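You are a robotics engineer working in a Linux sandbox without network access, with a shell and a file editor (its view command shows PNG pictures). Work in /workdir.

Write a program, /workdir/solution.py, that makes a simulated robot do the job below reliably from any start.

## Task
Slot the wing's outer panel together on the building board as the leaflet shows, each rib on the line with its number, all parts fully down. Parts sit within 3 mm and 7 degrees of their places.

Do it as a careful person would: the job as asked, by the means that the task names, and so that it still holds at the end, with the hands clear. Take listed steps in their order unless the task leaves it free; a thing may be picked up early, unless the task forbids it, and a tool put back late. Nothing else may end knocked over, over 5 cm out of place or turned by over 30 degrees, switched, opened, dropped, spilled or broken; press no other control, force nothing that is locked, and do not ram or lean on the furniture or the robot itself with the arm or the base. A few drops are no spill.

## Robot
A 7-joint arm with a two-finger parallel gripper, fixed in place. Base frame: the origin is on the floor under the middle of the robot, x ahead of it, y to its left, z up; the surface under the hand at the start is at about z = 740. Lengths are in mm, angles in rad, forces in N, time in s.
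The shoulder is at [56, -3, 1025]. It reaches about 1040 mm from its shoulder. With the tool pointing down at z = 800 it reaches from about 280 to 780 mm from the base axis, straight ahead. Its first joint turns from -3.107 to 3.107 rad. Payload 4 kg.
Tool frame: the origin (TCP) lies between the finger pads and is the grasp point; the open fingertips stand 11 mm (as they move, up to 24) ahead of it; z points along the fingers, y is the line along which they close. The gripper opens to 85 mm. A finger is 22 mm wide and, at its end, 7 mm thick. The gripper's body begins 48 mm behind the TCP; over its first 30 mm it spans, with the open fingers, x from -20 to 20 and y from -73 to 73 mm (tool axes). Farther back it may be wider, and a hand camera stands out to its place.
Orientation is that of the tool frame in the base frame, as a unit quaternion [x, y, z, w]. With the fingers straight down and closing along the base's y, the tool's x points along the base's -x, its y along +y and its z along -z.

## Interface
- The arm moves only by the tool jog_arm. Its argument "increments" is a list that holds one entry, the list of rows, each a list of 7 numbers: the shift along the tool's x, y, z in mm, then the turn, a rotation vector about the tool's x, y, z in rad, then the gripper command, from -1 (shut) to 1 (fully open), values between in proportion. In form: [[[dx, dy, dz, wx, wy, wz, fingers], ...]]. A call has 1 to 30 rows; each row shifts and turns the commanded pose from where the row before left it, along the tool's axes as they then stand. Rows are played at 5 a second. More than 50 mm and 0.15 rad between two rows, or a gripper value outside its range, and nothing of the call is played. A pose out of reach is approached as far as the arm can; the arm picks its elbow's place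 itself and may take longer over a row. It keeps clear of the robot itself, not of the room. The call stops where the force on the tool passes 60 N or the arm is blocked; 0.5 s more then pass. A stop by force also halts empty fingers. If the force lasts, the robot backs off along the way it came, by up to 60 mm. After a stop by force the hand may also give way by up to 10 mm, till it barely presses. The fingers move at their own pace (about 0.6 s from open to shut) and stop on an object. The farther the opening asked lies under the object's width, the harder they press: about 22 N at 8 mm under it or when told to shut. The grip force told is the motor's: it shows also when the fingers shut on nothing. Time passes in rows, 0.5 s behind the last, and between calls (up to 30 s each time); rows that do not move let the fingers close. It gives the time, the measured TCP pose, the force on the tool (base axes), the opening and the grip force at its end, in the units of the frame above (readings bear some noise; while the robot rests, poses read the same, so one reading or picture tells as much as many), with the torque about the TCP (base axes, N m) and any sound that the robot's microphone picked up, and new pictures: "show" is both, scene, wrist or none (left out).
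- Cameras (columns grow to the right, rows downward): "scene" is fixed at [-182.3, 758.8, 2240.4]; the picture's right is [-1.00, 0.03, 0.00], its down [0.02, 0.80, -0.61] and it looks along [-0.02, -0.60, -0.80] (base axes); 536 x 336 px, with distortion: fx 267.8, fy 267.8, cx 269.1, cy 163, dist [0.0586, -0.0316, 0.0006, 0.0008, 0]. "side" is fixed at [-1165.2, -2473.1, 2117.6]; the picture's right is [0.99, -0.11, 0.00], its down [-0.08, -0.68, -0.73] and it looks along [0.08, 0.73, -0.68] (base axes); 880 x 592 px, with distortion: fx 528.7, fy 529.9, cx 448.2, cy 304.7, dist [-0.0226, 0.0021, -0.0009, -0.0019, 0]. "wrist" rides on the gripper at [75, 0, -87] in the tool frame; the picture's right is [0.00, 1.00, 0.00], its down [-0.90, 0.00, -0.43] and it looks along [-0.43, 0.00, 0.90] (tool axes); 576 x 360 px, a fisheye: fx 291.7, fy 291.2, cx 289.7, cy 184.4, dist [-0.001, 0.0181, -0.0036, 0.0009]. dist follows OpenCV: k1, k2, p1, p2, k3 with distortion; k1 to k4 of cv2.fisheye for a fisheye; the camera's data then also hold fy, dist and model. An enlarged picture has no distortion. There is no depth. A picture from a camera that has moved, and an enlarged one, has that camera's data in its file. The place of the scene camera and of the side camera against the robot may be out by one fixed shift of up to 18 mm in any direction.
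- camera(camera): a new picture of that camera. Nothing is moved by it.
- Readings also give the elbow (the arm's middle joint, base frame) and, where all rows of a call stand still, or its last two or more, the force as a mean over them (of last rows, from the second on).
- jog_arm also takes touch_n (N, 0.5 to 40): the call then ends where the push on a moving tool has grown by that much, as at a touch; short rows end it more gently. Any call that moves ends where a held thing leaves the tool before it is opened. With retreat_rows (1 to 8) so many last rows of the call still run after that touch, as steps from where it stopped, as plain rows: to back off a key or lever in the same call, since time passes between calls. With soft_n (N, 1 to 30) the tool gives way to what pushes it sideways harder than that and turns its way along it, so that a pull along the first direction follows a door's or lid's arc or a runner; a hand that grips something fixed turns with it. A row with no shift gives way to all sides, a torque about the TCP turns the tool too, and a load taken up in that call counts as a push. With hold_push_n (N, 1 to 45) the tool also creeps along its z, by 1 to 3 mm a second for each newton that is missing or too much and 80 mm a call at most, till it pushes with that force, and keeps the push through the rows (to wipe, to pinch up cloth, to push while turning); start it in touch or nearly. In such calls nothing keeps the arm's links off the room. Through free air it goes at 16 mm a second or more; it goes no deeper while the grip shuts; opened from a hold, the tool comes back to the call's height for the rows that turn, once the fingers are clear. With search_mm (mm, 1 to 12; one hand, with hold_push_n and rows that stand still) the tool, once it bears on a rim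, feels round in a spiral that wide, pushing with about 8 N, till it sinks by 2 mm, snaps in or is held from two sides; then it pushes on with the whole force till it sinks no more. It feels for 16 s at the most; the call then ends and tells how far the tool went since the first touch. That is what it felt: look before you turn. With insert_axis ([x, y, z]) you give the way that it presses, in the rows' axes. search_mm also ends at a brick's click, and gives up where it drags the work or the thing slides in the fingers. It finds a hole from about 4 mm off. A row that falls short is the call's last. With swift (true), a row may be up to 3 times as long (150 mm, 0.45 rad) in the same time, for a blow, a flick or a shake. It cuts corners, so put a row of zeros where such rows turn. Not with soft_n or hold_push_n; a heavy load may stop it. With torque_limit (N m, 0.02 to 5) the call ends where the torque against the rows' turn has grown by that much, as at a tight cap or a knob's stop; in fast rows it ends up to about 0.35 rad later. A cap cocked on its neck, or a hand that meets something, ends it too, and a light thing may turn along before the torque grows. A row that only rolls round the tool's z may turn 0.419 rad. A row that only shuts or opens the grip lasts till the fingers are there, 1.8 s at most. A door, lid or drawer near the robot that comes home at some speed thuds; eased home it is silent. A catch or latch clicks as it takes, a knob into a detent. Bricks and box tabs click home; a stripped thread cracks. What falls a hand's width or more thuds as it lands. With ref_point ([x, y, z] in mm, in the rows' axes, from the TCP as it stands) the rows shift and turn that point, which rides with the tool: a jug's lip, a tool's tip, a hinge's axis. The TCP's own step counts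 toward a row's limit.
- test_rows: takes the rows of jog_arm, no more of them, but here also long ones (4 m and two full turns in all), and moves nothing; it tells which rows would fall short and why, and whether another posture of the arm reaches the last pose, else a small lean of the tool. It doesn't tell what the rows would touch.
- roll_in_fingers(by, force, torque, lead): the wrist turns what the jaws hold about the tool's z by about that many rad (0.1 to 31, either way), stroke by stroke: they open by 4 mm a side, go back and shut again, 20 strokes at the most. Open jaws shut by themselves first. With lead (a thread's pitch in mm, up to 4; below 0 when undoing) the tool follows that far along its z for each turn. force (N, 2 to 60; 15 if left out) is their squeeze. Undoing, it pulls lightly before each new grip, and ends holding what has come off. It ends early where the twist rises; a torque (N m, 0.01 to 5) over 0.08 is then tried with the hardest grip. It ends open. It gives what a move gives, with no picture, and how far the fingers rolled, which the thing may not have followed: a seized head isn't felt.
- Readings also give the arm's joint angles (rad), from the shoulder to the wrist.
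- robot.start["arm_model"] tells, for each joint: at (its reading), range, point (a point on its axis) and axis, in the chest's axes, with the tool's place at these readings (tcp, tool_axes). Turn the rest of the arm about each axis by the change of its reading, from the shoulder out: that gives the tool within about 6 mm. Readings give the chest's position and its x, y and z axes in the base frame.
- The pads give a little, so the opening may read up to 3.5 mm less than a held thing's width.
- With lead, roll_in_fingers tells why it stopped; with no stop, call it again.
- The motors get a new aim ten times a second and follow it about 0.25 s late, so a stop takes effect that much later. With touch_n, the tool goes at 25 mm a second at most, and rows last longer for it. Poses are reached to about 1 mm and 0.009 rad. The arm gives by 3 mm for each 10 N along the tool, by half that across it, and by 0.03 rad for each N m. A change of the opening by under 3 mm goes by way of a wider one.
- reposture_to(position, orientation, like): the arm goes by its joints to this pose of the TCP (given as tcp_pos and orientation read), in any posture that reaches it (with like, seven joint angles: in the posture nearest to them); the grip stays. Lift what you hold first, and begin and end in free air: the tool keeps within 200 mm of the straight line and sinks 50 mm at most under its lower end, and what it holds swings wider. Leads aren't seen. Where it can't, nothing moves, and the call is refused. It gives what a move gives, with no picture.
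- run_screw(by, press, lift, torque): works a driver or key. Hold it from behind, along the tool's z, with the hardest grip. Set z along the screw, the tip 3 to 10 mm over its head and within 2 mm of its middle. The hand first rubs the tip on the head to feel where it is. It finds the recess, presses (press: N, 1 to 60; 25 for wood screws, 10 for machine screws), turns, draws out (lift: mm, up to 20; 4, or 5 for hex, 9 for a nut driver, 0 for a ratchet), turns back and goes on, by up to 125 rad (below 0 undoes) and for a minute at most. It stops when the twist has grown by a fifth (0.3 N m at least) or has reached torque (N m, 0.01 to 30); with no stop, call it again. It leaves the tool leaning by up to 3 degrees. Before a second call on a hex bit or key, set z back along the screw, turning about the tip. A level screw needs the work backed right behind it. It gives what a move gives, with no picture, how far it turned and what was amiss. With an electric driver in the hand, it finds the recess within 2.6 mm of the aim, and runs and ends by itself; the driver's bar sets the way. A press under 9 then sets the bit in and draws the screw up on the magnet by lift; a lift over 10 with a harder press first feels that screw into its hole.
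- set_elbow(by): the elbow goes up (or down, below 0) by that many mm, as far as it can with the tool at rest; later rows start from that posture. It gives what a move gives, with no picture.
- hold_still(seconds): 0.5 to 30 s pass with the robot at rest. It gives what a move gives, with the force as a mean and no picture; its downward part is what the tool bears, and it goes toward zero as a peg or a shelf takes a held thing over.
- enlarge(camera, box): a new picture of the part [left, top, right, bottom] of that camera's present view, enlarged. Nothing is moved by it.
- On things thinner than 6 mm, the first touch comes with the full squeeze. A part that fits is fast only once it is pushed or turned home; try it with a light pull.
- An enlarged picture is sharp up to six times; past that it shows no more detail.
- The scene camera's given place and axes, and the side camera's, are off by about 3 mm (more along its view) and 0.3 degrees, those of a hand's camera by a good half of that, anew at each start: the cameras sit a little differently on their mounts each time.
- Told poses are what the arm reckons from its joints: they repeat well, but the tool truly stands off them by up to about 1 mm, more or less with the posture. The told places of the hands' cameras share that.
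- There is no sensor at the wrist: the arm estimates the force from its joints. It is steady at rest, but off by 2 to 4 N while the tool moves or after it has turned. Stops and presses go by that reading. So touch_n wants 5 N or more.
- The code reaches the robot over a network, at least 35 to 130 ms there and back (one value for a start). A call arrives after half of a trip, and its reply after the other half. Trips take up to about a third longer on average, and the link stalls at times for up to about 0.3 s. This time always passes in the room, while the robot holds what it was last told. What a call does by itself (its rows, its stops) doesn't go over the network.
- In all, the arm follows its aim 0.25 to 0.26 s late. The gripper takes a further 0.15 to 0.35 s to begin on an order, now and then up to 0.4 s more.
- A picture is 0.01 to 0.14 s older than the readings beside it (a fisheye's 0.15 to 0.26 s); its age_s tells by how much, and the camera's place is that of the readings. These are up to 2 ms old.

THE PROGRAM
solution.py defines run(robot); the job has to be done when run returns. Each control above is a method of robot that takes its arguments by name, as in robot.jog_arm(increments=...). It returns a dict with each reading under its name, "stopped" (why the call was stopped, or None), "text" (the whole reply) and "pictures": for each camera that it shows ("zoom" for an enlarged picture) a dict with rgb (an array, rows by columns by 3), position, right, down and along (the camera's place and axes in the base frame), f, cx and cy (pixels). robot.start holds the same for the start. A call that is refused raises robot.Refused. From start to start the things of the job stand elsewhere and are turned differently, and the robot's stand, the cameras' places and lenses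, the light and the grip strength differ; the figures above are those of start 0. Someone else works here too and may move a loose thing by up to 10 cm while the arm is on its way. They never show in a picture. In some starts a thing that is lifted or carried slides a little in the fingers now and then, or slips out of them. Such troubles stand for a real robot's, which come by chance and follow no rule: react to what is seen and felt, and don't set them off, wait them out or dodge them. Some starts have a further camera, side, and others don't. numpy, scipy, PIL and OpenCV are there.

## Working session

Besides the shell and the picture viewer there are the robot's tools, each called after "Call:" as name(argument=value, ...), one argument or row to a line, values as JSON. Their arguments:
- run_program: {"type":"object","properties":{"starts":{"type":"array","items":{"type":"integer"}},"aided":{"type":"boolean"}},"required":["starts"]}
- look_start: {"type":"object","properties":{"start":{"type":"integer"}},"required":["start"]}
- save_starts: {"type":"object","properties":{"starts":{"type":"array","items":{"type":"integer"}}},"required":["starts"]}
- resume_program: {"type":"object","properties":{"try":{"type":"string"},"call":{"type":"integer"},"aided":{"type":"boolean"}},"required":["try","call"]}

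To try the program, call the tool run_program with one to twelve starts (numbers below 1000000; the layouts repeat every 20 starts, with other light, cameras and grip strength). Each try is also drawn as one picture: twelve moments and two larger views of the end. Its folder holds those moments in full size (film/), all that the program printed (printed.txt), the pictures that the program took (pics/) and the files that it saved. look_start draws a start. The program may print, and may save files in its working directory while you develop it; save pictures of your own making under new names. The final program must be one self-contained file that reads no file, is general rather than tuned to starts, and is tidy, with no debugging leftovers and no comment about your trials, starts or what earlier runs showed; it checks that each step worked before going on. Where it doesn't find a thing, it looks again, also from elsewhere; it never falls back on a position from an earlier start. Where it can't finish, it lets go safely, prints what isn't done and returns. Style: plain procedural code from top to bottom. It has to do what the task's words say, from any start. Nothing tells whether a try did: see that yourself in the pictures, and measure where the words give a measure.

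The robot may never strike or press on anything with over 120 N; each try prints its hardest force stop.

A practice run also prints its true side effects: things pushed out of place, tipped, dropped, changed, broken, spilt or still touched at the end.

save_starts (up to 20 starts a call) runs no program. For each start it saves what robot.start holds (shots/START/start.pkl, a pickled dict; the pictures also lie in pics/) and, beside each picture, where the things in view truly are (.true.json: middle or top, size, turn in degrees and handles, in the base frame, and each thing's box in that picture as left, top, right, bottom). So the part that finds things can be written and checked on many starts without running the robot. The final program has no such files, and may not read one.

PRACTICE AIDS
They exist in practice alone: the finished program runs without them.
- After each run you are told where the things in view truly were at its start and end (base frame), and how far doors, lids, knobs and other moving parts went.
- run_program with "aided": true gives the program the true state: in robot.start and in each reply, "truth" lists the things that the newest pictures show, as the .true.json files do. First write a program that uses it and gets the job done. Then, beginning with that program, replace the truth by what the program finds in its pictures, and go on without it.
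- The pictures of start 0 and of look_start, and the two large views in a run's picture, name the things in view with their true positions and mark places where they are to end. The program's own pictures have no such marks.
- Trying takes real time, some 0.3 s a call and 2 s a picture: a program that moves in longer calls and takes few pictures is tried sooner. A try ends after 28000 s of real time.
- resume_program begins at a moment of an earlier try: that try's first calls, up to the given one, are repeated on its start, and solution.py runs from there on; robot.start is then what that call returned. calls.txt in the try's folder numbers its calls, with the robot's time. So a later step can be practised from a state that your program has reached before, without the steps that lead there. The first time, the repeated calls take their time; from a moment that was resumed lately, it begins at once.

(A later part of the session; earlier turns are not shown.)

```bash
cd /workdir && cat src/e_arm.py src/f_find.py
```

```text
# ---------------------------------------------------------------- moving

SHOULDER = np.array([60.0, 0.0, 1025.0])
WRIST = (0, 0, -309.5)  # in the tool's frame
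UPPER_ARM, FOREARM = 420.8, 314.3
STRETCH = (258, 724)  # least and most distance from the shoulder to the wrist
LEAST_BEND = 0.35  # a straighter wrist may flip over


def upright(position, yaw, pitch=0.0):
    """The tool pointing down, with its camera side towards yaw; pitch swings the fingers that way."""
    return frame(position, (0, 0, yaw)) @ frame(turn=(np.pi, 0, 0)) @ frame(turn=(0, pitch, 0))


def to_polar(pose):
    offset, yaw = pose[:3, 3] - SHOULDER, heading(pose[:3, 0])
    lean = twist(inv(upright(offset, yaw)) @ pose)[3:]
    return np.r_[norm(offset[:2]), heading(offset), offset[2], wrapped(yaw - heading(offset)), lean]


def from_polar(radius, azimuth, height, yaw, *lean):
    position = SHOULDER + (radius * np.cos(azimuth), radius * np.sin(azimuth), height)
    return upright(position, azimuth + yaw) @ frame(turn=lean)


def overreach(pose):
    """By how much a pose of the tool puts the wrist too far from the shoulder, or (below 0) too near."""
    arm = moved(pose, WRIST) - SHOULDER
    stretch = np.clip(norm(arm), *STRETCH)
    slope = np.arccos((stretch ** 2 + FOREARM ** 2 - UPPER_ARM ** 2) / (2 * stretch * FOREARM)) - np.arcsin(unit(arm)[2])
    bend = np.arccos(pose[:2, 2] @ unit(arm[:2])) - slope
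    return norm(arm) - stretch + 200 * min(0, bend - LEAST_BEND)


def lean_to_reach(pose, pivot):
    """The least turn about the pivot that brings a pose of the tool within the arm's reach."""
    axis = unit(np.cross(pose[:3, 3] - SHOULDER, (0, 0, 1))) * np.sign(overreach(pose))
    for angle in np.arange(0, 0.7, 0.005):
        if overreach(turn_about(pivot, angle * axis) @ pose) == 0:
            break
    return turn_about(pivot, angle * axis)


def reachable(pose):
    return lean_to_reach(pose, pose[:3, 3]) @ pose


def take_reading(cell, reading):
    cell["reading"] = reading
    cell["tool"] = frame(reading["tcp_pos"], Rotation.from_quat(reading["orientation"]).as_rotvec())


def track_aim(cell):
    """Corrects the pose that the arm is believed to aim at, by recursive least squares on the readings.

    Rows are relative, so a small error in that pose's orientation would grow with the distance gone.
    Gives False if the reading is too far off to be such an error.
    """
    rows, noise = np.eye(6), np.diag(np.repeat((0.5, 0.004), 3) ** 2)
    rows[:3, 3:] = np.cross(np.eye(3), cell["aim"][:3, 3]).T
    error = np.r_[(cell["tool"] - cell["aim"])[:3, 3], twist(cell["tool"] @ inv(cell["aim"]))[3:]]
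    cell["evidence"] = 0.9 * cell["evidence"] + rows.T @ inv(noise) @ rows
    step = np.linalg.solve(cell["evidence"], rows.T @ inv(noise) @ error)
    cell["aim"] = frame(step[:3], step[3:]) @ cell["aim"]
    return error @ inv(noise) @ (error - rows @ step) < 50


def reset_aim(cell):
    cell["aim"], cell["evidence"] = cell["tool"], np.zeros((6, 6))
    track_aim(cell)


def play(cell, poses, gap=None, rest=0, **options):
    """Takes the tool through the poses, one a row, with the fingers set to this gap. True if it got there."""
    cell["gap"] = cell["gap"] if gap is None else gap
    poses = [cell["aim"], *poses]
    poses += poses[-1:] * rest
    rows = [[*twist(inv(a) @ b).tolist(), min(1.0, cell["gap"] / 42.5 - 1)] for a, b in zip(poses, poses[1:])]
    for first in range(0, len(rows), 30):
        take_reading(cell, cell["robot"].jog_arm(increments=[rows[first:first + 30]], **options))
        if cell["reading"]["stopped"]:
            break
    cell["aim"] = poses[-1]
    arrived = not cell["reading"]["stopped"] and norm((cell["tool"] - cell["aim"])[:3, 3]) < 10
    if arrived and norm((poses[-1] - poses[0])[:3, 3]) > 15:
        arrived = track_aim(cell)
    if not arrived:
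        note("SHORT", tw(inv(cell["aim"]) @ cell["tool"]))
        reset_aim(cell)
    return arrived


def move(cell, *targets, pace=40, **options):
    """Goes through the targets in arcs round the robot, at pace mm a row."""
    poses = []
    for start, end in itertools.pairwise(map(to_polar, [cell["aim"], *targets])):
        change = end - start
        length = norm(change[:3] * (1, max(start[0], end[0]), 1))
        count = int(max(length / pace, (abs(change[1] + change[3]) + norm(change[4:])) / 0.14)) + 1
        poses += [from_polar(*place) for place in np.linspace(start, end, count + 1)[1:]]
    return play(cell, poses, **options)


def go_high(cell, target, gap=None):
    """Goes to the target without passing lower than a safe height on the way."""
    safe = TABLE + 105
    ends = [reachable(raised(pose, safe - pose[2, 3])) for pose in (cell["aim"], target) if pose[2, 3] < safe]
    return move(cell, *ends, target, gap=gap, rest=1)


def tidy_posture(cell, limit=0.8):
    """Brings the elbow back over the line from the shoulder to the hand, if it has wandered off."""
    joints, azimuth = cell["reading"]["joint angles"], float(to_polar(cell["aim"])[1])
    if abs(joints[2]) < limit and joints[5] > 0:
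        return
    pose = from_polar(480, azimuth, TABLE + 220 - SHOULDER[2], 0, 0, 0, 0)
    go_high(cell, pose)
    with contextlib.suppress(cell["robot"].Refused):
        take_reading(cell, cell["robot"].reposture_to(
            position=pose[:3, 3].tolist(), orientation=Rotation.from_matrix(pose[:3, :3]).as_quat().tolist(),
            like=[azimuth, 0.48, 0, 1.52, 0, 1.14, 0]))
        reset_aim(cell)


# ---------------------------------------------------------------- looking

def photograph(cell, points=None, margin=12):
    """An enlarged picture from the hand camera that holds the points, or the widest useful one."""
    lens = cell["robot"].start["pictures"]["wrist"]
    size, centre = np.array(lens["rgb"].shape[1::-1]), np.array([lens["cx"], lens["cy"]])
    low, high = centre - 200, centre + 200
    if points is not None:
        rays = moved(inv(cell["tool"] @ MOUNT), points)
        pixels = centre + lens["f"] * unit(rays[:, :2]) * np.arccos(unit(rays)[:, 2:])
        low, high = pixels.min(0) - margin, pixels.max(0) + margin
    low = low.clip((centre - 220).clip(0), size - 60)
    box = np.r_[low, high.clip(low + 60, np.minimum(centre + 220, size))]
    time.sleep(0.6)  # a picture is older than its readings, so the arm must have been at rest a while
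    return cell["robot"].enlarge(camera="wrist", box=box.astype(int).tolist())["pictures"]["zoom"]


def view_of(cell, picture):
    tool = camera_pose(picture) @ inv(MOUNT)
    hand = (hand_shape(cell["reading"]["finger_gap"]), tool)
    view = make_view(picture, tool @ MOUNT @ cell["lens error"], cell["white"], [hand])
    return {**view, "tool": tool, "board": cell["board"]}


def vantage(point, yaw, distance, pitch=0.0, aside=0.0):
    """A pose of the tool from which the camera sees the point just over the fingers."""
    pose = upright((0, 0, 0), yaw, pitch)
    pose[:3, 3] = point - moved(pose @ MOUNT, distance * unit(np.array([aside, -0.12, 1])))
    return lean_to_reach(pose, point) @ pose


def outward(axis, point):
    """The heading of an axis through the point, taken the way round that leads away from the robot."""
    return heading(axis if axis[:2] @ (point - SHOULDER)[:2] > 0 else -axis)


def inspect(cell, model, pose, pitch, aside, margin):
    """Goes where the whole of a thing shows from close by, and takes a view of it."""
    middle, length = moved(pose, model["middle"]), model["size"][0]
    yaw = outward(np.cross(pose[:3, 0], (0, 0, 1)) if length > 250 else pose[:3, 0], middle)
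    go_high(cell, vantage(middle, yaw, min(225, 125 + 0.4 * length) + margin, pitch, aside), gap=0)
    return view_of(cell, photograph(cell, moved(pose, model["corners"]), margin))


def overview(cell, model, pose, margin, pitch=0.35):
    """A view of a thing from high above, with the fingers out of the way."""
    middle = moved(pose, model["middle"])
    go_high(cell, vantage(middle, heading(middle - SHOULDER), 400, pitch), gap=85)
    return view_of(cell, photograph(cell, moved(pose, model["corners"]), margin))


# ---------------------------------------------------------------- finding things

# Freedoms of a fit: along and about a model's x, y and z.
ON_ITS_BASE = (3, 3, 0.7, 0.0005, 0.0005, 0.03)
IN_ITS_RACK = (1.5, 1, 0.5, 0.01, 0.002, 0.02)
SET_DOWN = (1.5, 1, 2, 0.02, 0.02, 0.01)
FALLEN = (1.5, 1, 1.5, 0.1, 0.02, 0.01)
IN_THE_HAND = (2.5, 0.3, 1, 0.01, 0.01, 0.005)
UNCALIBRATED = (2, 2, 3, 0.01, 0.01, 0.01)
CALIBRATED = (0.5, 0.5, 0.3, 0.001, 0.001, 0.002)
FANS = ((440, 0.0), (360, 0.3), (500, -0.3))  # radius and turn of each survey of the table


def things(cell):
    return [cell["board"], *cell["parts"]]


def shapes(cell, but=()):
    """The models and poses of all things whose places are known."""
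    return [(thing["model"], thing["pose"]) for thing in things(cell)
            if thing["pose"] is not None and not thing.get("lost") and not any(thing is other for other in but)]


def contents(cell, rack):
    return [thing for thing in things(cell) if thing["rack"] == rack]


def unfitted(parts):
    return [part for part in parts if part["rack"] != "board"]


def survey(cell, radius, turn):
    """Views from above in a fan over the table."""
    azimuths = np.radians([-35, 0, 35, 70]) + turn
    pictures = []
    for azimuth in azimuths[::-1] if to_polar(cell["aim"])[1] > azimuths.mean() else azimuths:
        go_high(cell, from_polar(radius, azimuth, TABLE + 370 - SHOULDER[2], 0, 0, 0.4, 0), gap=85)
        pictures.append(photograph(cell))
    cell.setdefault("white", white_of(pictures))
    return [view_of(cell, picture) for picture in pictures]


def find_board(cell, views):
    """Finds the board's exact pose, and how the camera sits on the hand, from views all round it."""
    board, pairs = cell["board"], []
    guess, rating = search(board, frame((0, 0, TABLE + 14)), views)
    note("board", rating)
    if rating < 0.1:
        return
    for x, yaw, pitch, distance in ((-60, 1.5, 0, 170), (-70, 0, 0, 170), (20, 0, 0.5, 220),
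                                    (110, 0, 0, 170), (100, -1.5, 0, 170), (20, -1.5, 0.5, 200)):
        go_high(cell, vantage(moved(guess, (x, 20, 0)), heading(guess[:3, 1]) + yaw, distance, pitch))
        view = view_of(cell, photograph(cell))
        pose, _ = search(board, guess, [view], shift=6, turn=0.02)
        built = [(part["model"], pose @ part["home"]) for part in contents(cell, "board")[1:]]
        pose, agreement = fit(board, pose, [view], built, UNCALIBRATED)
        if agreement > 0.4:
            pairs.append((view["eye"], inv(view["eye"]) @ pose))
    if len(pairs) < 4:
        return

    def mismatch(values):
        error, pose = frame(values[:3], values[3:6]), guess @ frame(values[6:9], values[9:])
        gaps = [twist(inv(pose) @ eye @ error @ seen) / (0.3, 0.3, 0.4, 0.0015, 0.0015, 0.001) for eye, seen in pairs]
        return np.r_[np.ravel(gaps), values[:6] / (1.5, 1.5, 2.5, 0.003, 0.003, 0.003), pose[2, :2] / 0.001]

    values = least_squares(mismatch, np.zeros(12), loss="soft_l1", x_scale="jac").x
    note("lens", len(pairs), values * np.tile([1, 1, 1, 1e3, 1e3, 1e3], 2), abs(mismatch(values)).max())
    cell["lens error"] = cell["lens error"] @ frame(values[:3], values[3:6])
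    for thing in contents(cell, "board"):
        thing["pose"] = guess @ frame(values[6:9], values[9:]) @ thing["home"]


def locate(cell, thing, pose, views, others, **limits):
    """Finds a thing in the views, then makes sure of it from right above. Gives its pose and that view."""
    model, ruled_out = thing["model"], []
    for _ in range(3):
        guess, rating = search(thing, pose, views, [*others, *ruled_out], **limits)
        if rating < 0.1:
            break
        for pitch in (0.35, 0.7):  # from right above, glare may wash the paint out
            view = overview(cell, model, guess, 35, pitch)
            found, rating = search(thing, pose, [view], others, **limits)
            found, agreement = fit(thing, found, [view], [], ON_ITS_BASE)
            note("locate", thing.get("name"), twist(found), rating, agreement)
            if rating > 0.25 and agreement > 0.35:
                return found, view
        ruled_out.append((model, guess))
    return None, None


def find_ribs(cell, views):
    """Finds the rack of ribs and tells them apart by their lengths."""
    ribs = contents(cell, "ribs")
    bays = [frame((0, 28 * (k - 4.5), 0)) for k in range(-1, 11)]
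    rack = {"model": group((ribs[7]["model"], bay) for bay in bays[1:-1]), "paint": WOOD}
    pose, view = locate(cell, rack, frame((0, 0, TABLE + RACK_HEIGHTS["ribs"])), views, shapes(cell))
    if pose is None:
        return
    clues = cv2.GaussianBlur(clue_map(view, WOOD, []), (0, 0), 1.0)
    options = []
    for turned in (pose, pose @ turn_about(rack["model"]["middle"], (0, 0, np.pi))):
        slides = np.arange(-24, 24, 0.6)
        shifts = np.array([[*turned[:2, :2] @ (slide, bay[1, 3] + side), 0, 0, 0, 0]
                           for slide in slides for bay in bays for side in (-0.6, 0, 0.6)])
        table = np.array([ratings(top_marks(model, turned, 200), place_of(model, turned) + shifts, [view], [clues])
                          for model in (part["model"] for part in ribs)])
        for slide, scores in zip(slides, table.reshape(10, len(slides), len(bays), 3).max(3).swapaxes(0, 1)):
            pairing = linear_sum_assignment(scores, maximize=True)
            options.append((scores[pairing].mean(), turned @ frame((slide, 0, 0)), pairing[1]))
    _, pose, order = max(options, key=lambda option: option[0])
    for part, k in zip(ribs, order):
        part["pose"] = part["stand"] = pose @ bays[k]
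    cell["racks"]["ribs"] = np.mean([part["stand"] for part in ribs], axis=0)


def find_rack(cell, rack, views):
    parts = contents(cell, rack)
    paint = parts[0]["paint"]
    model = group((part["model"], frame((0, part["bay"], 0))) for part in parts if part["paint"] == paint)
    pose, _ = locate(cell, {"model": model, "paint": paint}, frame((0, 0, TABLE + RACK_HEIGHTS[rack])), views, shapes(cell))
    if pose is not None:
        cell["racks"][rack] = pose
        for part in parts:
            part["pose"] = part["stand"] = pose @ frame((0, part["bay"], 0))


def take_stock(cell):
    """Finds the board and all the parts, surveying the table anew while any is missing."""
    for fan in FANS:
        views = survey(cell, *fan)
        if cell["board"]["pose"] is None:
            find_board(cell, views)
        for rack in RACK_HEIGHTS:
            if cell["board"]["pose"] is None or contents(cell, rack)[0]["pose"] is not None:
                continue
            if rack == "ribs":
                find_ribs(cell, views)
            else:
                find_rack(cell, rack, views)
        if all(part["pose"] is not None for part in cell["parts"]):
            return True
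    return False


def shift_rack(cell, rack, change):
    """Keeps up with a rack that has moved: the parts in it, and the places where others stood in it."""
    cell["racks"][rack] = change @ cell["racks"][rack]
    for part in cell["parts"]:
        if part["store"] == rack:
            part["stand"] = change @ part["stand"]
        if part["rack"] == rack:
            part["pose"] = part["stand"]


def follow(cell, part, views):
    """Finds again a part's rack that has been moved with all that is in it."""
    mates, back = contents(cell, part["rack"]), inv(part["pose"])
    model = group((mate["model"], back @ mate["pose"]) for mate in mates if mate["paint"] == part["paint"])
    pose, _ = locate(cell, {"model": model, "paint": part["paint"]}, part["pose"], views, shapes(cell, mates),
                     shift=300, turn=1.2 if len(mates) > 1 else np.pi)
    if pose is not None:
        shift_rack(cell, part["rack"], pose @ back)
    return pose is not None


def lies_at(model, pose, expected, slack=2.8):
    return norm(moved(pose, model["corners"]) - moved(expected, model["corners"]), axis=1).max() < slack


def lookalikes(cell, part):
    return shapes(cell, [thing for thing in things(cell) if thing is part or thing["paint"] != part["paint"]])


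def examine(cell, part):
    """Looks closely at where a part should be and, if it is clearly there, takes its exact pose."""
    model, expected = part["model"], part["pose"]
    angles = [(0.1, 0), (0.8, 0)] if model["size"][0] > 250 else [(0.1, 0.3 * (model["size"][0] > 100))]
    views = [inspect(cell, model, expected, pitch, aside, 25) for pitch, aside in angles[:1 if part["rack"] else 2]]
    nearby, rating = search(part, expected, views, lookalikes(cell, part), shift=6, turn=0.03)
    pose, agreement = best_fit(part, [expected, nearby], views, shapes(cell, [part]),
                               IN_ITS_RACK if part["rack"] else SET_DOWN)
    note("see" if part["rack"] else "check", part["name"], tw(inv(expected) @ pose), rating, agreement, cell["reading"]["time"])
    slack = {None: 2.8, "ribs": 8}.get(part["rack"], 30)  # a rib that is farther off may be its neighbour
    if rating < 0.3 or agreement < 0.52 or not lies_at(model, pose, expected, slack):
        return False
    if part["rack"]:
        drift = moved(pose, model["middle"]) - moved(expected, model["middle"])
        shift_rack(cell, part["rack"], frame(drift * (1, 1, 0)))
        part["stand"] = pose
    part["pose"] = pose
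    return True


def resting_rolls(model):
    """The sides on which a thing may come to lie. The plain, low ones look alike on all of theirs."""
    return (0, np.pi / 2, -np.pi / 2, np.pi) if model["size"][2] > 7 else (0,)


def teetering(model, pose):
    """The angle by which a thing is off lying on one of its faces."""
    return np.arccos(min(1, (-model["skin"][:, 1] @ pose[2, :3]).max()))


def likely_poses(cell, part, guess, views):
    """Poses near the guess that suit the views. A long strip may roll over as it falls, but won't swap its ends."""
    model, others = part["model"], lookalikes(cell, part)
    (x, y, _, yaw, _, _), length = place_of(model, guess), model["size"][0]
    yaws = yaw + np.arange(0, 6, np.pi if length > 60 else np.pi / 2)
    if length > 250:
        yaws = yaws[np.cos(yaws - heading(part["pose"][:3, 0])) >= 0]
    found = [search(part, part["pose"], views, others, shift=1, turn=0)]
    found += [search(part, pose_at(model, (x, y, TABLE + 22, yaw, 0, roll)), views, others,
                     shift=max(20, length / 8), turn=0.25, loose=True) for yaw in yaws for roll in resting_rolls(model)]
    note("study", part["name"], np.array([rating for _, rating in found]) * 100)
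    least = max(0.3, 0.7 * max(rating for _, rating in found))
    return [pose for pose, rating in found if rating > least]


def study(cell, part, guess):
    """Finds how a part lies near the guess, whichever side is up, from three close views.

    What lies there may turn out to be another rib, which is then noted as lying there.
    """
    model = part["model"]
    angles = ((0, 0.2), (0.4, -0.2), (0.8, 0)) if model["size"][0] > 250 else ((0, 0.3), (0, -0.3), (0.6, 0))
    views = [inspect(cell, model, guess, pitch, aside, 50) for pitch, aside in angles]
    how = views, shapes(cell, [part]), FALLEN
    fits = [fit(part, fit(part, pose, *how)[0], *how) for pose in likely_poses(cell, part, guess, views)]
    pose, agreement = max(fits, key=lambda result: result[1] - 0.25 * teetering(model, result[0]), default=(guess, 0))
    owner = part
    for other in unfitted(cell["parts"]):
        if other["store"] == part["store"] == "ribs" and other is not part and agreement > 0.45:
            claim = fit(other, pose, views, shapes(cell, [part, other]), FALLEN)
            if claim[1] > agreement + 0.03:
                owner, (pose, agreement) = other, claim
    note("studied", place_of(model, pose) * (1, 1, 1, 57.3, 57.3, 57.3), agreement, cell["reading"]["time"])
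    note(*["claimed", owner["name"]] if owner is not part else [])
    if agreement > 0.56:
        owner.update(pose=pose, rack=None, lost=False)
    return agreement > 0.56 and owner is part


def hunt(cell, part, views, distance):
    """Looks for a part that has got loose, up to about this distance from where it was."""
    model, ruled_out = part["model"], []
    x, y = place_of(model, part["pose"])[:2]
    for _ in range(2):
        others = [*shapes(cell, [part]), *ruled_out]
        found = [search(part, pose_at(model, (x, y, TABLE + 22, 0, 0, roll)), views, others, distance, loose=True)
                 for roll in resting_rolls(model)[:3]]
        guess, rating = max(found, key=lambda result: result[1])
        note("hunt", part["name"], place_of(model, guess) * (1, 1, 1, 57.3, 57.3, 57.3), rating)
        if rating < 0.15:
            break
        if study(cell, part, guess):
            return True
        ruled_out.append((model, guess))
    return False


def find(cell, part):
    """Makes sure of where a part is, looking ever more widely if it isn't where it was left."""
    if examine(cell, part) or not part["rack"] and study(cell, part, part["pose"]):
        return True
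    trouble(cell, part, "not there")
    for fan, distance in ((None, 150), (FANS[0], 200), (FANS[1], 900)):
        views = survey(cell, *fan) if fan else [overview(cell, part["model"], part["pose"], 130)]
        if part["rack"] and follow(cell, part, views) and examine(cell, part) or hunt(cell, part, views, distance):
            return True
    return False
```

```bash
cd /workdir && cat src/g_job.py
```

```text
# ---------------------------------------------------------------- handling the parts

NUDGES = ((0, -1), (0, 1), (-0.8, 0), (0.8, 0), (0, -2), (0, 2), (-1.7, 0), (1.7, 0), (0, 0))  # on the board
DOWN = 1.8  # a part counts as seated when the arm tells that it is less high than this
TIME_LIMIT = 3600


def home_of(cell, part):
    return cell["board"]["pose"] @ part["home"]


def height_over(cell, target):
    return cell["tool"][2, 3] - target[2, 3]


def holding(cell):
    return abs(cell["reading"]["finger_gap"] - cell["load"]) < 1.2 + 0.15 * cell["load"]


def close_on(cell, width):
    cell["load"] = width
    play(cell, [], gap=max(0, width - 10), rest=4)
    return holding(cell)


def let_go(cell):
    play(cell, [], gap=max(cell["load"], cell["reading"]["finger_gap"]) + 6, rest=4)
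    move(cell, cell["aim"] @ frame((0, 0, -35)), pace=15)


def abandon(cell, part, held):
    """Gives up carrying a part. If it is still between the fingers, it is lowered till it touches something."""
    still_held = cell["reading"]["finger_gap"] > cell["gap"] + 1.5
    if still_held:
        move(cell, raised(cell["aim"], TABLE + 26 - cell["aim"][2, 3]), pace=5, touch_n=7)
    was, now = (place_of(part["model"], pose) for pose in (part["pose"], cell["tool"] @ held))
    if norm((now - was)[:2]) > 10:
        spot = now if still_held else (was + now) / 2
        part["pose"] = pose_at(part["model"], (*spot[:2], TABLE + 20, now[3], 0, 0))
    let_go(cell)


def surfaces(cell, but):
    """Points all over the board, the racks and the parts."""
    board = cell["board"]
    solids = [*shapes(cell, but), (board["model"]["slab"], board["pose"]),
              *((rack_shape(rack), cell["racks"][rack]) for rack in RACK_BLOCKS)]
    return np.concatenate([moved(pose, model[kind][:, 0]) for model, pose in solids for kind in ("skin", "edges")])


def slender(model):
    return model["size"][2] > 2 * model["size"][1]


def sequel(part, along, skew):
    """What to do with a part that is pinched at this place along it and rolled by skew in the fingers, and at what cost."""
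    model = part["model"]
    off_grip, off_balance = abs(along - part["grip"][1]), abs(along - model["balance"])
    askew = 4 * np.sin(2 * skew) ** 2
    if abs(skew) < 0.65:
        return (place, askew + off_grip / 15) if off_grip < 7 else (put_back, askew + 2 + off_grip / 30)
    if not slender(model):
        return lay_out, 2 + 6 * abs(skew) + off_balance / 30
    if 1.05 < abs(skew) < 2.1 and off_balance < 7:
        return stand_up, askew + 2 + off_balance / 15
    return lay_out, askew + 5 + off_balance / 30


def free_pinches(cell, part):
    """The ways to take a part that leave the fingers room, when things lie out of order.

    Each is a cost, the frame on the part that the fingertips go to, the width, the opening to come with, and the sequel.
    """
    model, (width, x, z) = part["model"], part["grip"]
    roll, own = place_of(model, part["pose"])[5], model["edges"][:, 0]
    around = moved(inv(part["pose"]), surfaces(cell, [part]))
    around = around[abs(around[:, 1]) < 120]
    stations = x + np.arange(-100, 101, 5)
    stations = stations[abs(stations - model["middle"][0]) < (model["size"][0] / 2 - 3 if model["size"][0] > 60 else 1)]
    hovers = [upright((0, 0, 0), 0, pitch) @ frame((0, 0, -55)) for pitch in np.linspace(-0.3, 0.3, 5)]
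    for along, lean in itertools.product(stations, np.linspace(-0.6, 0.6, 9)):
        skew = wrapped(roll - lean)
        then, effort = sequel(part, along, skew)
        turned = frame((along, 0, 0), (-skew, 0, 0))
        near = moved(inv(turned), own[abs(own[:, 0] - along) < 12])
        (_, left, bottom), (_, right, top) = near.min(0), near.max(0)
        depth = max(7, top - bottom - z) if abs(skew) < 0.65 else min(14, top - bottom)
        crown = turned @ frame((0, (left + right) / 2, top))
        spot, points = (part["pose"] @ crown)[:3, 3], moved(inv(crown), around[abs(around[:, 0] - along) < 13])
        strain = min(abs(overreach(part["pose"] @ crown @ frame((0, 0, -depth)) @ hover)) for hover in hovers)
        effort += 3 * abs(lean) + strain + sum(10 * np.exp(-(norm(spot[:2] - snag) / 30) ** 2) for snag in part["snags"])
        squares = abs(skew) < 0.65 or slender(model) and abs(np.tan(skew)) < 1
        for bite, spare in itertools.product((depth, min(depth, 10), min(depth, 5)), (6, 3)):
            opening, heights = right - left + spare, points[:, 2] + bite
            flanks = opening / 2 + np.interp(heights, (0, 10, 38, 86), (7.5, 15, 20, 60))
            sunk = TABLE - spot[2] + bite * np.cos(lean) + (opening / 2 + 7) * abs(np.sin(lean))
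            overlap = heights[abs(points[:, 1]) < flanks].max(initial=max(0, sunk - 1))
            if overlap < (min(6, bite - 2) if squares else 2) and strain < 12:
                yield (effort + 2 * overlap + 5 * (1 - bite / depth) - spare / 3, crown @ frame((0, 0, -bite)),
                       width if squares else right - left, opening, then)


def awkwardness(poses):
    """How ill these poses of the tool suit the arm's reach and the turn of its wrist."""
    return sum(abs(overreach(raised(pose, 30))) for pose in poses) + 20 * max(abs(to_polar(pose)[3]) for pose in poses)


def choose_grasp(pinch, width, places):
    """The tool's pose on a part, leaning as little as the reach to these places of the part allows."""
    options = []
    for yaw, pitch in itertools.product((0, np.pi), np.arange(-0.3, 0.31, 0.02)):
        grasp = pinch @ upright((0, 0, 0), yaw, pitch) @ frame((0, 0, -finger_reach(width)))
        options.append((awkwardness([pose @ grasp for pose in places]) + 150 * abs(pitch), grasp))
    return min(options, key=lambda option: option[0])[1]


def squared(held, point):
    """A part's pose in the tool's frame once the pads have shut flat on its sides, at this point of it."""
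    along, across = unit(held[:3, 0] * (1, 0, 1)), (0, np.sign(held[1, 1]), 0)
    turn = Rotation.from_matrix(np.c_[along, across, np.cross(along, across)]).as_rotvec()
    return frame(moved(held, point) * (1, 0, 1), turn) @ frame(-point)


def fingertips(part, held):
    """Where the fingertips are on a part that is held by its sides."""
    return moved(inv(held), (0, 0, finger_reach(part["grip"][0])))


def pick(cell, part, pinch, width, opening, then):
    """Takes hold of a part. Gives its pose in the tool's frame, or None."""
    places = [part["pose"]]
    if then is place:
        places.append(home_of(cell, part) @ frame(pinch[:3, 3]) @ inv(pinch))
    target = part["pose"] @ choose_grasp(pinch, width, places)
    if not move(cell, target @ frame((0, 0, -35)), gap=opening):
        tidy_posture(cell, 0)
        return None
    for _ in range(2):
        if move(cell, target, pace=5, touch_n=12):
            break
    note("grasp", tw(inv(target) @ cell["tool"])[:3], then.__name__, twist(pinch)[:4], opening)
    if height_over(cell, target) > (2.5 if part["rack"] else 5) or not close_on(cell, width):
        note("missed", cell["reading"]["finger_gap"])
        play(cell, [], gap=opening, rest=4)
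        move(cell, target @ frame((0, 0, -45)), pace=15)
        return None
    held = inv(cell["tool"]) @ part["pose"]
    return squared(held, pinch[:3, 3] * (1, 0, 1)) if width == part["grip"][0] else held


def carry(cell, target):
    """Lifts the held part clear and takes it to the target. True if it has got there."""
    move(cell, raised(cell["aim"], 30), pace=10)
    if holding(cell) and not go_high(cell, target) and holding(cell):
        tidy_posture(cell, 0)
        go_high(cell, target)
    return holding(cell) and norm((cell["tool"] - target)[:3, 3]) < 4


def lower(cell, aim):
    """Steps down towards the aim till the arm lags behind, which means that it bears on something."""
    while True:
        level = max(height_over(cell, aim) - 4.5, -3.5)
        free = move(cell, raised(aim, level), pace=5)
        if not free or height_over(cell, aim) - level > 2.2 or level == -3.5:
            note(" down", level, tw(inv(aim) @ cell["tool"]), cell["reading"]["contact_force"])
            return height_over(cell, aim)


def seat(cell, target):
    """Lowers the held part. Where it meets something, it is lifted and tried a little aside. Gives its height."""
    aim = target
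    height = lowest = lower(cell, aim)
    for nudge in NUDGES:
        if height <= DOWN or not holding(cell):
            break
        lifted, aim = raised(aim, height + 2), frame(cell["board"]["pose"][:3, :2] @ nudge) @ target
        move(cell, lifted, lifted, raised(aim, height + 1.5))
        height = lower(cell, aim)
        if height < lowest - 1.5:
            target, lowest = aim, height
    move(cell, raised(aim, height - 0.5))
    return height


def change_bay(cell, part):
    """Gives a rib the empty bay that is farthest from any other loose part."""
    def room(other):
        return min((norm((other["stand"] - loose["pose"])[:2] @ (25, 0, 0, 1))
                    for loose in contents(cell, None) if loose is not part), default=0)

    other = max([part, *(rib for rib in contents(cell, "board")[1:] if rib["store"] == "ribs")], key=room)
    part["stand"], other["stand"] = other["stand"], part["stand"]


def put_back(cell, part, held):
    """Stands the held part in its rack."""
    if part["store"] == "ribs":
        change_bay(cell, part)
    target = raised(part["stand"], max(0, -fingertips(part, held)[2])) @ inv(held)
    if carry(cell, reachable(raised(target, 35))):
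        seat(cell, reachable(target))
        note("put back", height_over(cell, target))
        part["pose"] = part["stand"]
        let_go(cell)
    else:
        abandon(cell, part, held)


def lay_out(cell, part, held):
    """Lays the held part on the strips' rack, where there is room to take it better.

    The hand leans so that a slender part comes to lie flat, and a stout one rolls towards its foot.
    """
    model, rack = part["model"], cell["racks"]["strips"]
    skew = place_of(model, upright((0, 0, 0), 0) @ held)[5]
    roll = np.sign(skew) * max(abs(skew) - 0.7, slender(model) * np.pi / 2)
    spot = part["stand"][:3, 3] if part["store"] == "strips" else moved(rack, SPINE)
    poses = [pose_at(model, (*spot, heading(rack[:3, 0]) + turn, 0, roll)) for turn in (0, np.pi)]
    pose = min(poses, key=lambda pose: awkwardness([pose @ inv(held)]))
    pose = raised(pose, spot[2] - moved(pose, model["corners"])[:, 2].min())
    target = lean_to_reach(raised(pose @ inv(held), 20), spot) @ pose @ inv(held)
    if carry(cell, reachable(raised(target, 40))):
        move(cell, raised(target, lower(cell, target) + 1))
        note("laid", height_over(cell, target), roll)
        part["pose"] = pose
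        let_go(cell)
    else:
        abandon(cell, part, held)


def hemmed_in(cell, part):
    """Whether a part lies against ribs that are still in their rack, and so may come free as they go."""
    middle = moved(part["pose"], part["model"]["middle"])
    return any(abs(moved(inv(rib["pose"]), middle)[1]) < 30 for rib in contents(cell, "ribs") if part["store"] == "ribs")


def slide_clear(cell, part):
    """Makes room for the fingers beside a part that lies flat, by sliding it under the edge of their tips.

    It goes away from what is nearest. Gives False if there is no way for it to go.
    """
    model, pose = part["model"], part["pose"]
    spot = moved(pose, (model["balance"], *model["middle"][1:]))
    across = frame(spot, (0, 0, outward(np.cross(pose[:3, 0], (0, 0, 1)), spot)))
    own = moved(inv(across) @ pose, model["edges"][abs(model["edges"][:, 0, 0] - model["balance"]) < 8, 0])
    half, _, top = own.max(0)
    around = moved(inv(across), surfaces(cell, [part]))
    walls = around[(abs(around[:, 1]) < 18) & (around[:, 2] > 0), 0]
    room = {side: min(side * walls[side * walls > 0], default=99) - half for side in (-1, 1)}
    way = max(room, key=room.get)
    shift = min(24 - room[-way], (room[way] - room[-way]) / 2)
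    note("slide", np.array([0, 0, -top]), np.array([0, 0, top]), room[-way], room[way])
    if top > 8 or shift < 3:
        return False
    target = across @ upright((0, 0, top), 0, 0.35 * way) @ frame((11 * way, 0, -finger_reach(0)))
    target = lean_to_reach(raised(target, 35), spot) @ target
    go_high(cell, raised(target, 35), gap=0)
    height = lower(cell, raised(target, -3)) - 3
    if height < 3:
        pressed, slide = raised(target, height - 2.5), frame(way * shift * across[:3, 0])
        move(cell, pressed, slide @ pressed, pace=3, touch_n=20)
        part["pose"], part["snags"] = slide @ pose, []
    move(cell, raised(cell["aim"], 35), pace=15)
    for rack in ("strips", "ribs"):  # a rack may have slid along
        for other in contents(cell, rack)[:1]:
            find(cell, other)
    return True


def swing(cell, target):
    """Goes to the target by turning about the wrist."""
    change = twist(inv(cell["aim"] @ frame(WRIST)) @ target @ frame(WRIST))
    return play(cell, [cell["aim"] @ frame(share * change[:3]) @ turn_about(WRIST, share * change[3:])
                       for share in np.linspace(0.05, 1, 20)], rest=1)


def stand_up(cell, part, held):
    """Uprights a part that lay flat and is held by its top and bottom edges, and puts it back in its rack.

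    The hand rolls till the part stands on the lower pad, leaning towards the palm. When the fingers
    ease off it lies down on that pad, and they can shut on its sides.
    """
    model, side = part["model"], np.sign(part["pose"][2, 1])
    _, width, height = model["size"]
    foot = np.array([model["balance"], 0, model["corners"][:, 2].min()])
    level = from_polar(480, to_polar(cell["aim"])[1], TABLE + 330 - SHOULDER[2], 0, 0, 0, 0)
    lean = max(0.22, np.arctan2(width, height) + 0.05, np.arcsin(held[2, 2]) + 0.15)
    if not carry(cell, level):
        abandon(cell, part, held)
        return
    if swing(cell, level @ turn_about(WRIST, (-np.sign(held[1, 2]) * (np.pi / 2 + lean), 0, 0))):
        play(cell, [], gap=np.hypot(width, height) + 3, rest=2)
        close_on(cell, width)
        snap(cell)
    note("flipped", cell["reading"]["finger_gap"], cell["reading"]["joint angles"])
    swing(cell, level)
    cell["load"] = width
    toppled = held @ turn_about(foot + (0, side * width / 2, 0), (-side * np.pi / 2, 0, 0))
    put_back(cell, part, squared(toppled, foot))


# ---------------------------------------------------------------- building the wing

def over_home(part, held, board_pose):
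    """The tool's pose that puts the held part home, tipped a little if the arm can't reach it otherwise."""
    width, x, _ = part["grip"]
    lift = max(0, -moved(part["home"], fingertips(part, held))[2])  # the fingertips may touch the board first
    home = raised(board_pose @ part["home"], lift)
    target = home @ inv(held)
    return lean_to_reach(raised(target, part["entry"]), moved(home, (x, -width / 2, 0))) @ target


def sight_in(cell, part, held):
    """Sees how the part lies in the hand and the board under it. Gives the tool's pose that puts it home, or None."""
    board, (_, x, z) = cell["board"], part["grip"]
    sight = min(105, part["model"]["size"][0] / 2 + 25)
    view = view_of(cell, photograph(cell, moved(cell["tool"], [(-10, -35, 25), (-10, 35, 25), (sight, 0, 25)])))
    slid = [raised(view["tool"] @ held, -slip) for slip in np.arange(0, part["model"]["size"][2] - z - 2, 3)]
    pose, _ = best_fit(part, slid, [view], [], IN_THE_HAND, (x, 0, z))
    note("held", part["name"], tw(inv(view["tool"] @ held) @ pose), _)
    around = [*shapes(cell, [board, part]), (part["model"], pose)]
    site, agreement = fit(board, board["pose"], [view], around, CALIBRATED, moved(part["home"], (x, 0, 0)))
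    note("site", tw(inv(board["pose"] @ part["home"]) @ site @ part["home"]), agreement)
    return over_home(part, inv(view["tool"]) @ pose, site) if agreement > 0.45 else None


def place(cell, part, held):
    """Carries the held part to the board and seats it.

    It is first held over the plain plan beside its place, where its edges show well. A part that feels
    too high from two sightings has likely slid down in the fingers, so it is let go to be looked at.
    """
    inward = np.sign(90 - part["home"][1, 3])
    for aside in ((-20, 12 * inward, 0), (-14, -12 * inward, 0)):
        beside = over_home(part, held, cell["board"]["pose"]) @ frame(aside)
        if not carry(cell, raised(beside, 44 - part["home"][2, 3])):
            trouble(cell, part, "lost")
            abandon(cell, part, held)
            return
        target = sight_in(cell, part, held)
        if target is None:
            put_back(cell, part, held)
            find_board(cell, survey(cell, *FANS[0]))
            return
        move(cell, raised(target, height_over(cell, target)), raised(target, part["entry"]), pace=15)
        part["pose"] = home_of(cell, part)
        height = seat(cell, target) if holding(cell) else 0
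        note("seated", part["name"], height)
        if height <= DOWN or not holding(cell):
            break
    let_go(cell)


def install(cell, part):
    """Fits one part, going back to it a few times if it isn't seen to be in its place."""
    width, x, z = part["grip"]
    for tries_left in range(8, -1, -1):
        tidy_posture(cell)
        part["lost"] = cell["reading"]["time"] > TIME_LIMIT or not find(cell, part)
        if part["lost"]:
            return
        if lies_at(part["model"], part["pose"], home_of(cell, part)):
            part["pose"], part["rack"] = home_of(cell, part), "board"
        if part["rack"] == "board" or not tries_left:
            return
        ways = list(free_pinches(cell, part)) if contents(cell, None) else [(0, frame((x, 0, z)), width, width + 6, place)]
        if not ways or len(part["snags"]) >= 2:
            note("no free pinch")
            if not part["rack"] and not hemmed_in(cell, part) and slide_clear(cell, part):
                continue
            if not ways:
                return
        _, pinch, *how, then = min(ways, key=lambda way: way[0])
        held = pick(cell, part, pinch, *how, then)
        part["rack"] = None
        if held is None:
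            part["snags"].append((part["pose"] @ pinch)[:2, 3])
        else:
            part["snags"] = []
            then(cell, part, held)


def review(cell):
    """Looks over the whole wing once more. The two lower spars hardly show, but the ribs hold them down."""
    board = cell["board"]
    views = [inspect(cell, board["model"], board["pose"] @ frame((x, 0, 0)), pitch, 0, 0)
             for x, pitch in ((-110, 0.1), (-110, 0.6), (110, 0.6), (110, 0.1))]
    for part in cell["parts"][2:]:
        pose, agreement = fit(part, part["pose"], views, shapes(cell, [part]), SET_DOWN)
        note("review", part["name"], tw(inv(part["pose"]) @ pose), agreement, lies_at(part["model"], pose, part["pose"], 4))
        if agreement < 0.45 or not lies_at(part["model"], pose, part["pose"], 4):
            part["rack"] = None


def run(robot):
    steps = kit()
    cell = {"robot": robot, "gap": 85, "load": 0, "lens error": np.eye(4), "parts": sum(steps, []), "racks": {},
            "board": {"model": building_board(), "paint": RED, "home": np.eye(4), "rack": "board", "pose": None}}
    take_reading(cell, robot.start)
    reset_aim(cell)
    tidy_posture(cell)
    for step in steps if take_stock(cell) else []:
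        for _ in range(3):  # a part that has fallen among others may come free once they are gone
            for part in unfitted(step):
                install(cell, part)
        if unfitted(step):
            break
    if not unfitted(cell["parts"]):
        review(cell)
    go_high(cell, reachable(raised(cell["aim"], 60)))
    left = [part["name"] for part in unfitted(cell["parts"])]
    print("Not fitted: " + ", ".join(left) if left else "All parts are in place.")
```

```bash
cd /workdir && cat src/z_dev.py; cat dr.py; cat mkres.py; cat nt.sh
```

```text
# ---- development hooks
import pickle,time,traceback
np.set_printoptions(suppress=True,precision=1,linewidth=200)
_LOG=open('notes.txt','w');_PICS=[];_FITS=[];_CELL={};_MOVES=[];_READ=[];_LIMIT=1000
def tw(T): return twist(T)*[1,1,1,1e3,1e3,1e3]
def note(*a):
    if not a: return
    print(f'[{len(_PICS)-1}]',*[round(float(x),2) if isinstance(x,(float,np.floating)) else x for x in a],file=_LOG,flush=True)
def _state(cell): return {p.get('name','board'):(p['pose'],p['rack']) for p in [cell['board'],*cell['parts']]}
_view_of=view_of
def view_of(cell,picture):
    v=_view_of(cell,picture);v['n']=len(_PICS);_CELL['c']=cell
    _PICS.append(dict(pic={**picture,'rgb':cv2.imencode('.png',picture['rgb'])[1]},eye=v['eye'],white=cell['white'],gap=cell['reading']['finger_gap'],tool=v['tool'],time=cell['reading']['time'],
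        poses={k:p[0] for k,p in _state(cell).items()},state=_state(cell),lens=cell['lens error'],racks=dict(cell['racks']),more={p['name']:{k:p[k][:] if k=='snags' else p[k] for k in('stand','snags','lost') if k in p} for p in cell['parts']}))
    return v
_fit=fit
def fit(thing,pose,view,*a,**k):
    r=_fit(thing,pose,view,*a,**k)
    for v in view if isinstance(view,list) else [view]: _FITS.append((v['n'],thing.get('name','board' if thing is _CELL['c']['board'] else None),pose,r[0],r[1]))
    return r
_take=take_reading
def take_reading(cell,r):
    _take(cell,r);_READ.append((r['time'],cell['tool'],r['joint angles'],r['finger_gap'],r['contact_force'],r['text'].split('chest axes')[-1].partition('\n')[2][:300]))
    if r['time']>_LIMIT: raise TimeoutError('dev limit')
    if r.get('stopped') or 'sound' in r.get('text','') : note('EVENT',r['time'],(r.get('stopped') or '')[:60],r['tcp_pos'],r['finger_gap'],r['contact_force'],{k:v for k,v in r.items() if 'sound' in k or 'hear' in k})
_track=track_aim
def track_aim(cell):
    _MOVES.append((cell['reading']['time'],cell['aim'],cell['tool']));return _track(cell)
def trouble(cell,part,why):
    note('TROUBLE',part['name'],why,cell['reading']['time'],cell['reading']['tcp_pos'],cell['reading']['finger_gap'])
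    r=cell['robot'].camera(camera='scene')
    note('TRUTH',[(t['name'],t['centre'],t['yaw'],t['tilt']) for t in r.get('truth',[]) if t['name']==part['name'] or t['tilt']>3])
def snap(cell): view_of(cell,photograph(cell,moved(cell['tool'],[(-30,-50,25),(-30,50,25),(60,0,25),(0,0,-20)])))
class _Dropper:
    def __init__(s,robot): s.r=robot;s.left=None
    def __getattr__(s,k): return getattr(s.r,k)
    def jog_arm(s,increments,**k):
        rows=[list(r) for r in increments[0]]
        if s.left is not None:
            if s.left<len(rows):
                g=rows[0][6];rows=rows[:s.left+3];rows+=[[0]*6+[g] for _ in range(s.left+7-len(rows))]
                for r in rows[s.left:s.left+3]: r[6]=min(1,(_CELL['c']['load']+10)/42.5-1)
                note('DROP');s.left=None
            else: s.left-=len(rows)
        return s.r.jog_arm(increments=[rows],**k)
_MODE='job';_LIMIT=2900
_install=install;_place=place
def place(cell,part,held):
    if _MODE=='drops' and not part.get('dropped') and _RNG.random()<0.25:
        part['dropped']=True;cell['robot'].left=int(_RNG.integers(3,12))
    _place(cell,part,held)
_sight_in=sight_in
def sight_in(cell,*a):
    cell['robot'].left=None;return _sight_in(cell,*a)
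def _drill(cell,_):
    P=cell['parts'];order=_RNG.permutation([0,1,14,15,16]);ribs=_RNG.permutation(np.arange(4,14))
    for i in [x for pair in zip(ribs,order) for x in pair]:
        part=P[i];tidy_posture(cell)
        if not examine(cell,part): continue
        part['stand']=part['pose'];held=pick(cell,part)
        if held is None: continue
        rack=part['rack'];part['rack']=None;cell['robot'].left=int(_RNG.integers(5,10))
        if carry(cell,raised(over_home(part,held,cell['board']['pose']),44-part['home'][2,3])): play(cell,[],rest=5)
        abandon(cell,part,held)
        for n in range(4):
            tidy_posture(cell)
            if not find(cell,part): note('RESULT',part['name'],'not found');break
            d=twist(inv(part['stand'])@part['pose'])
            if abs(d[1])<4 and abs(d[2])<3 and abs(d[3])<.15: note('RESULT',part['name'],'back',n,d);part['rack']=rack;break
            if n==3: note('RESULT',part['name'],'failed');break
            held=pick(cell,part)
            if held is not None: (stand_up if edgewise(held) else put_back)(cell,part,held)
    raise TimeoutError
def _moved(cell,part):
    n=part['name'];a=_RNG.uniform(0,6.3);d=_RNG.uniform(40,100)
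    ch=frame((d*np.cos(a),d*np.sin(a),0))@turn_about(part['pose'][:3,3],(0,0,_RNG.uniform(-.3,.3)))
    if not part.get('fooled') and part['rack']:
        part['fooled']=True
        if n in('rear spar','rib 2','rib 8','rib 10','brace','servo tray','servo','thin spar cap'): shift_rack(cell,part['rack'],ch);note('FOOL',n,d)
        if n in('rib 3','top spar'):
            note('FOOL board',d)
            for t in contents(cell,'board'): t['pose']=frame((30,-15,0))@t['pose']
    _install(cell,part)
_run=run
def run(robot):
    global _RNG,install
    t=time.process_time();_RNG=np.random.default_rng(int(robot.start['pictures']['wrist']['rgb'].sum()))
    if _MODE=='drill': install=_drill
    if _MODE=='moved': install=_moved
    try:_run(_Dropper(robot))
    except TimeoutError: note('limit')
    except Exception: note(traceback.format_exc());print('CRASH')
    note('cpu',time.process_time()-t)
    pickle.dump((_PICS,_FITS),open('log.pkl','wb'));pickle.dump(_MOVES,open('moves.pkl','wb'));pickle.dump(_READ,open('read.pkl','wb'))
import re,sys,glob
def nums(s): return [float(x) for x in s.split()]
for d in sorted(glob.glob(f'runs/{sys.argv[1]}*'),key=lambda x:int(x.split('start')[1])):
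    o=[];print('==',d[5:],open(d+'/printed.txt').read().strip()[:60]);tr=False
    for l in open(d+'/notes.txt'):
        m=re.match(r'\[(\d+)\] (\w+) ?(.*)',l)
        if not m: continue
        n,k,r=m.groups();B=re.findall(r'\[([^\[\]]*)\]',r)
        if k=='see':
            if tr: print('  ',' '.join(o))
            o=[f'[{n}]'+r.split('[')[0].strip()+':'];tr=False
        if k=='DROP': o.append('DROP');tr=True
        if k=='study':
            tr=True
            if max(nums(B[0]))<35:pass
        if k=='studied': v=nums(B[0]);o.append(f'[{n}]S(z{v[2]:.0f} p{v[4]:.0f} r{v[5]:.0f} a{r.split()[-2]})')
        if k=='hunt': o.append('hunt'+r.split()[-1])
        if k=='grasp' and tr: v=nums(B[1]);o.append(f'G(short{-nums(B[0])[2]:.1f} c{r.split("]")[1].split()[0]} x{v[0]:.0f} z{v[2]:.0f} sk{v[3]})')
        if k in('missed','flipped'): o.append(f'[{n}]'+k+r.split()[0]);tr=True
        if k=='no': o.append('nofree');tr=True
        if k=='slide': o.append(f'[{n}]SLIDE(h{nums(B[1])[2]-nums(B[0])[2]:.0f},'+','.join(f'{float(x):.0f}' for x in r.split()[-2:])+')');tr=True
        if k=='TROUBLE': o.append('lost' if 'lost' in r else '?');tr=True
        if k=='locate' and tr: o.append('follow'+r.split()[-1])
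        if k=='cpu': o.append(f'END[{n}]');tr=True
        if k=='put': o.append('put'+r.split()[-1])
        if k=='seated' and (tr or abs(float(r.split()[-1]))>1.8): o.append('seat'+r.split()[-1]);tr=True
        if k=='RESULT': o.append('=> '+re.sub(r'\s+',' ',r));tr=True
        if k=='EVENT' and 'left' in r: o.append('L');tr=True
        if k in('Traceback','refused','limit'): o.append(k);tr=True
    if tr: print('  ',' '.join(o))
# mkres.py RUN picture 'python statements' -> solution.py that restores the state; prints the call number
import sys,pickle,os,base64
run,n,code=sys.argv[1],int(sys.argv[2]),sys.argv[3]
os.system('./build.sh')
P,F=pickle.load(open(f'runs/{run}/log.pkl','rb'));e=P[n]
stands={}
for q in P[:n+1]:
    for k,(p,r) in q['state'].items():
        if r and r!='board' and p is not None: stands[k]=p.tolist()
st={k:(p.tolist(),r) for k,(p,r) in e['state'].items()}
open('solution.py','a').write(f'''
_MODE='job';_LIMIT=9999
_outer=run
def run(robot):
    robot.start=robot.jog_arm(increments=[[[0,0,0,0,0,0,-1]]],show='wrist');_outer(robot)
def _run(robot):
    cell={{"robot":robot,"gap":{0 if e['gap']<5 else 85},"load":0,"lens error":np.array({e['lens'].tolist()}),"white":np.array({e['white'].tolist()}),"parts":sum(kit(),[]),
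        "board":{{"model":building_board(),"paint":RED,"home":np.eye(4)}}}}
    st={st};stands={stands}
    for t in things(cell):
        k=t.get('name','board');t['pose'],t['rack']=np.array(st[k][0]),st[k][1]
        if k in stands: t['stand']=np.array(stands[k])
    take_reading(cell,robot.start);reset_aim(cell);K={{p['name']:p for p in cell['parts']}};_CELL['c']=cell
    exec({code!r},globals(),locals())
    print([p['name'] for p in contents(cell,'board')[1:]])
''')
for l in open(f'runs/{run}/calls.txt'):
    w=l.split()
    if w[3]=='enlarge' and float(w[1])>=e['time']: print('call',w[0]);break
#!/bin/bash
# nt.sh run [from] [to]
grep -v "locate\| down \|\] lens\|\] board\|^  \|^Trace\|^Timeout\|^$\|\] site\|\] held" runs/$1/notes.txt | sed -E 's/ +/ /g; s/\[ /[/g; s/stopped in row [0-9]+: the force on the tool changed by as much a/touch/; s/\.0([],) ])/\1/g; s/ \{\}//' | awk -v a=${2:-0} -v b=${3:-9999} '{n=substr($1,2)+0; if(n>=a&&n<=b) print}' | cut -c1-${4:-170}
```

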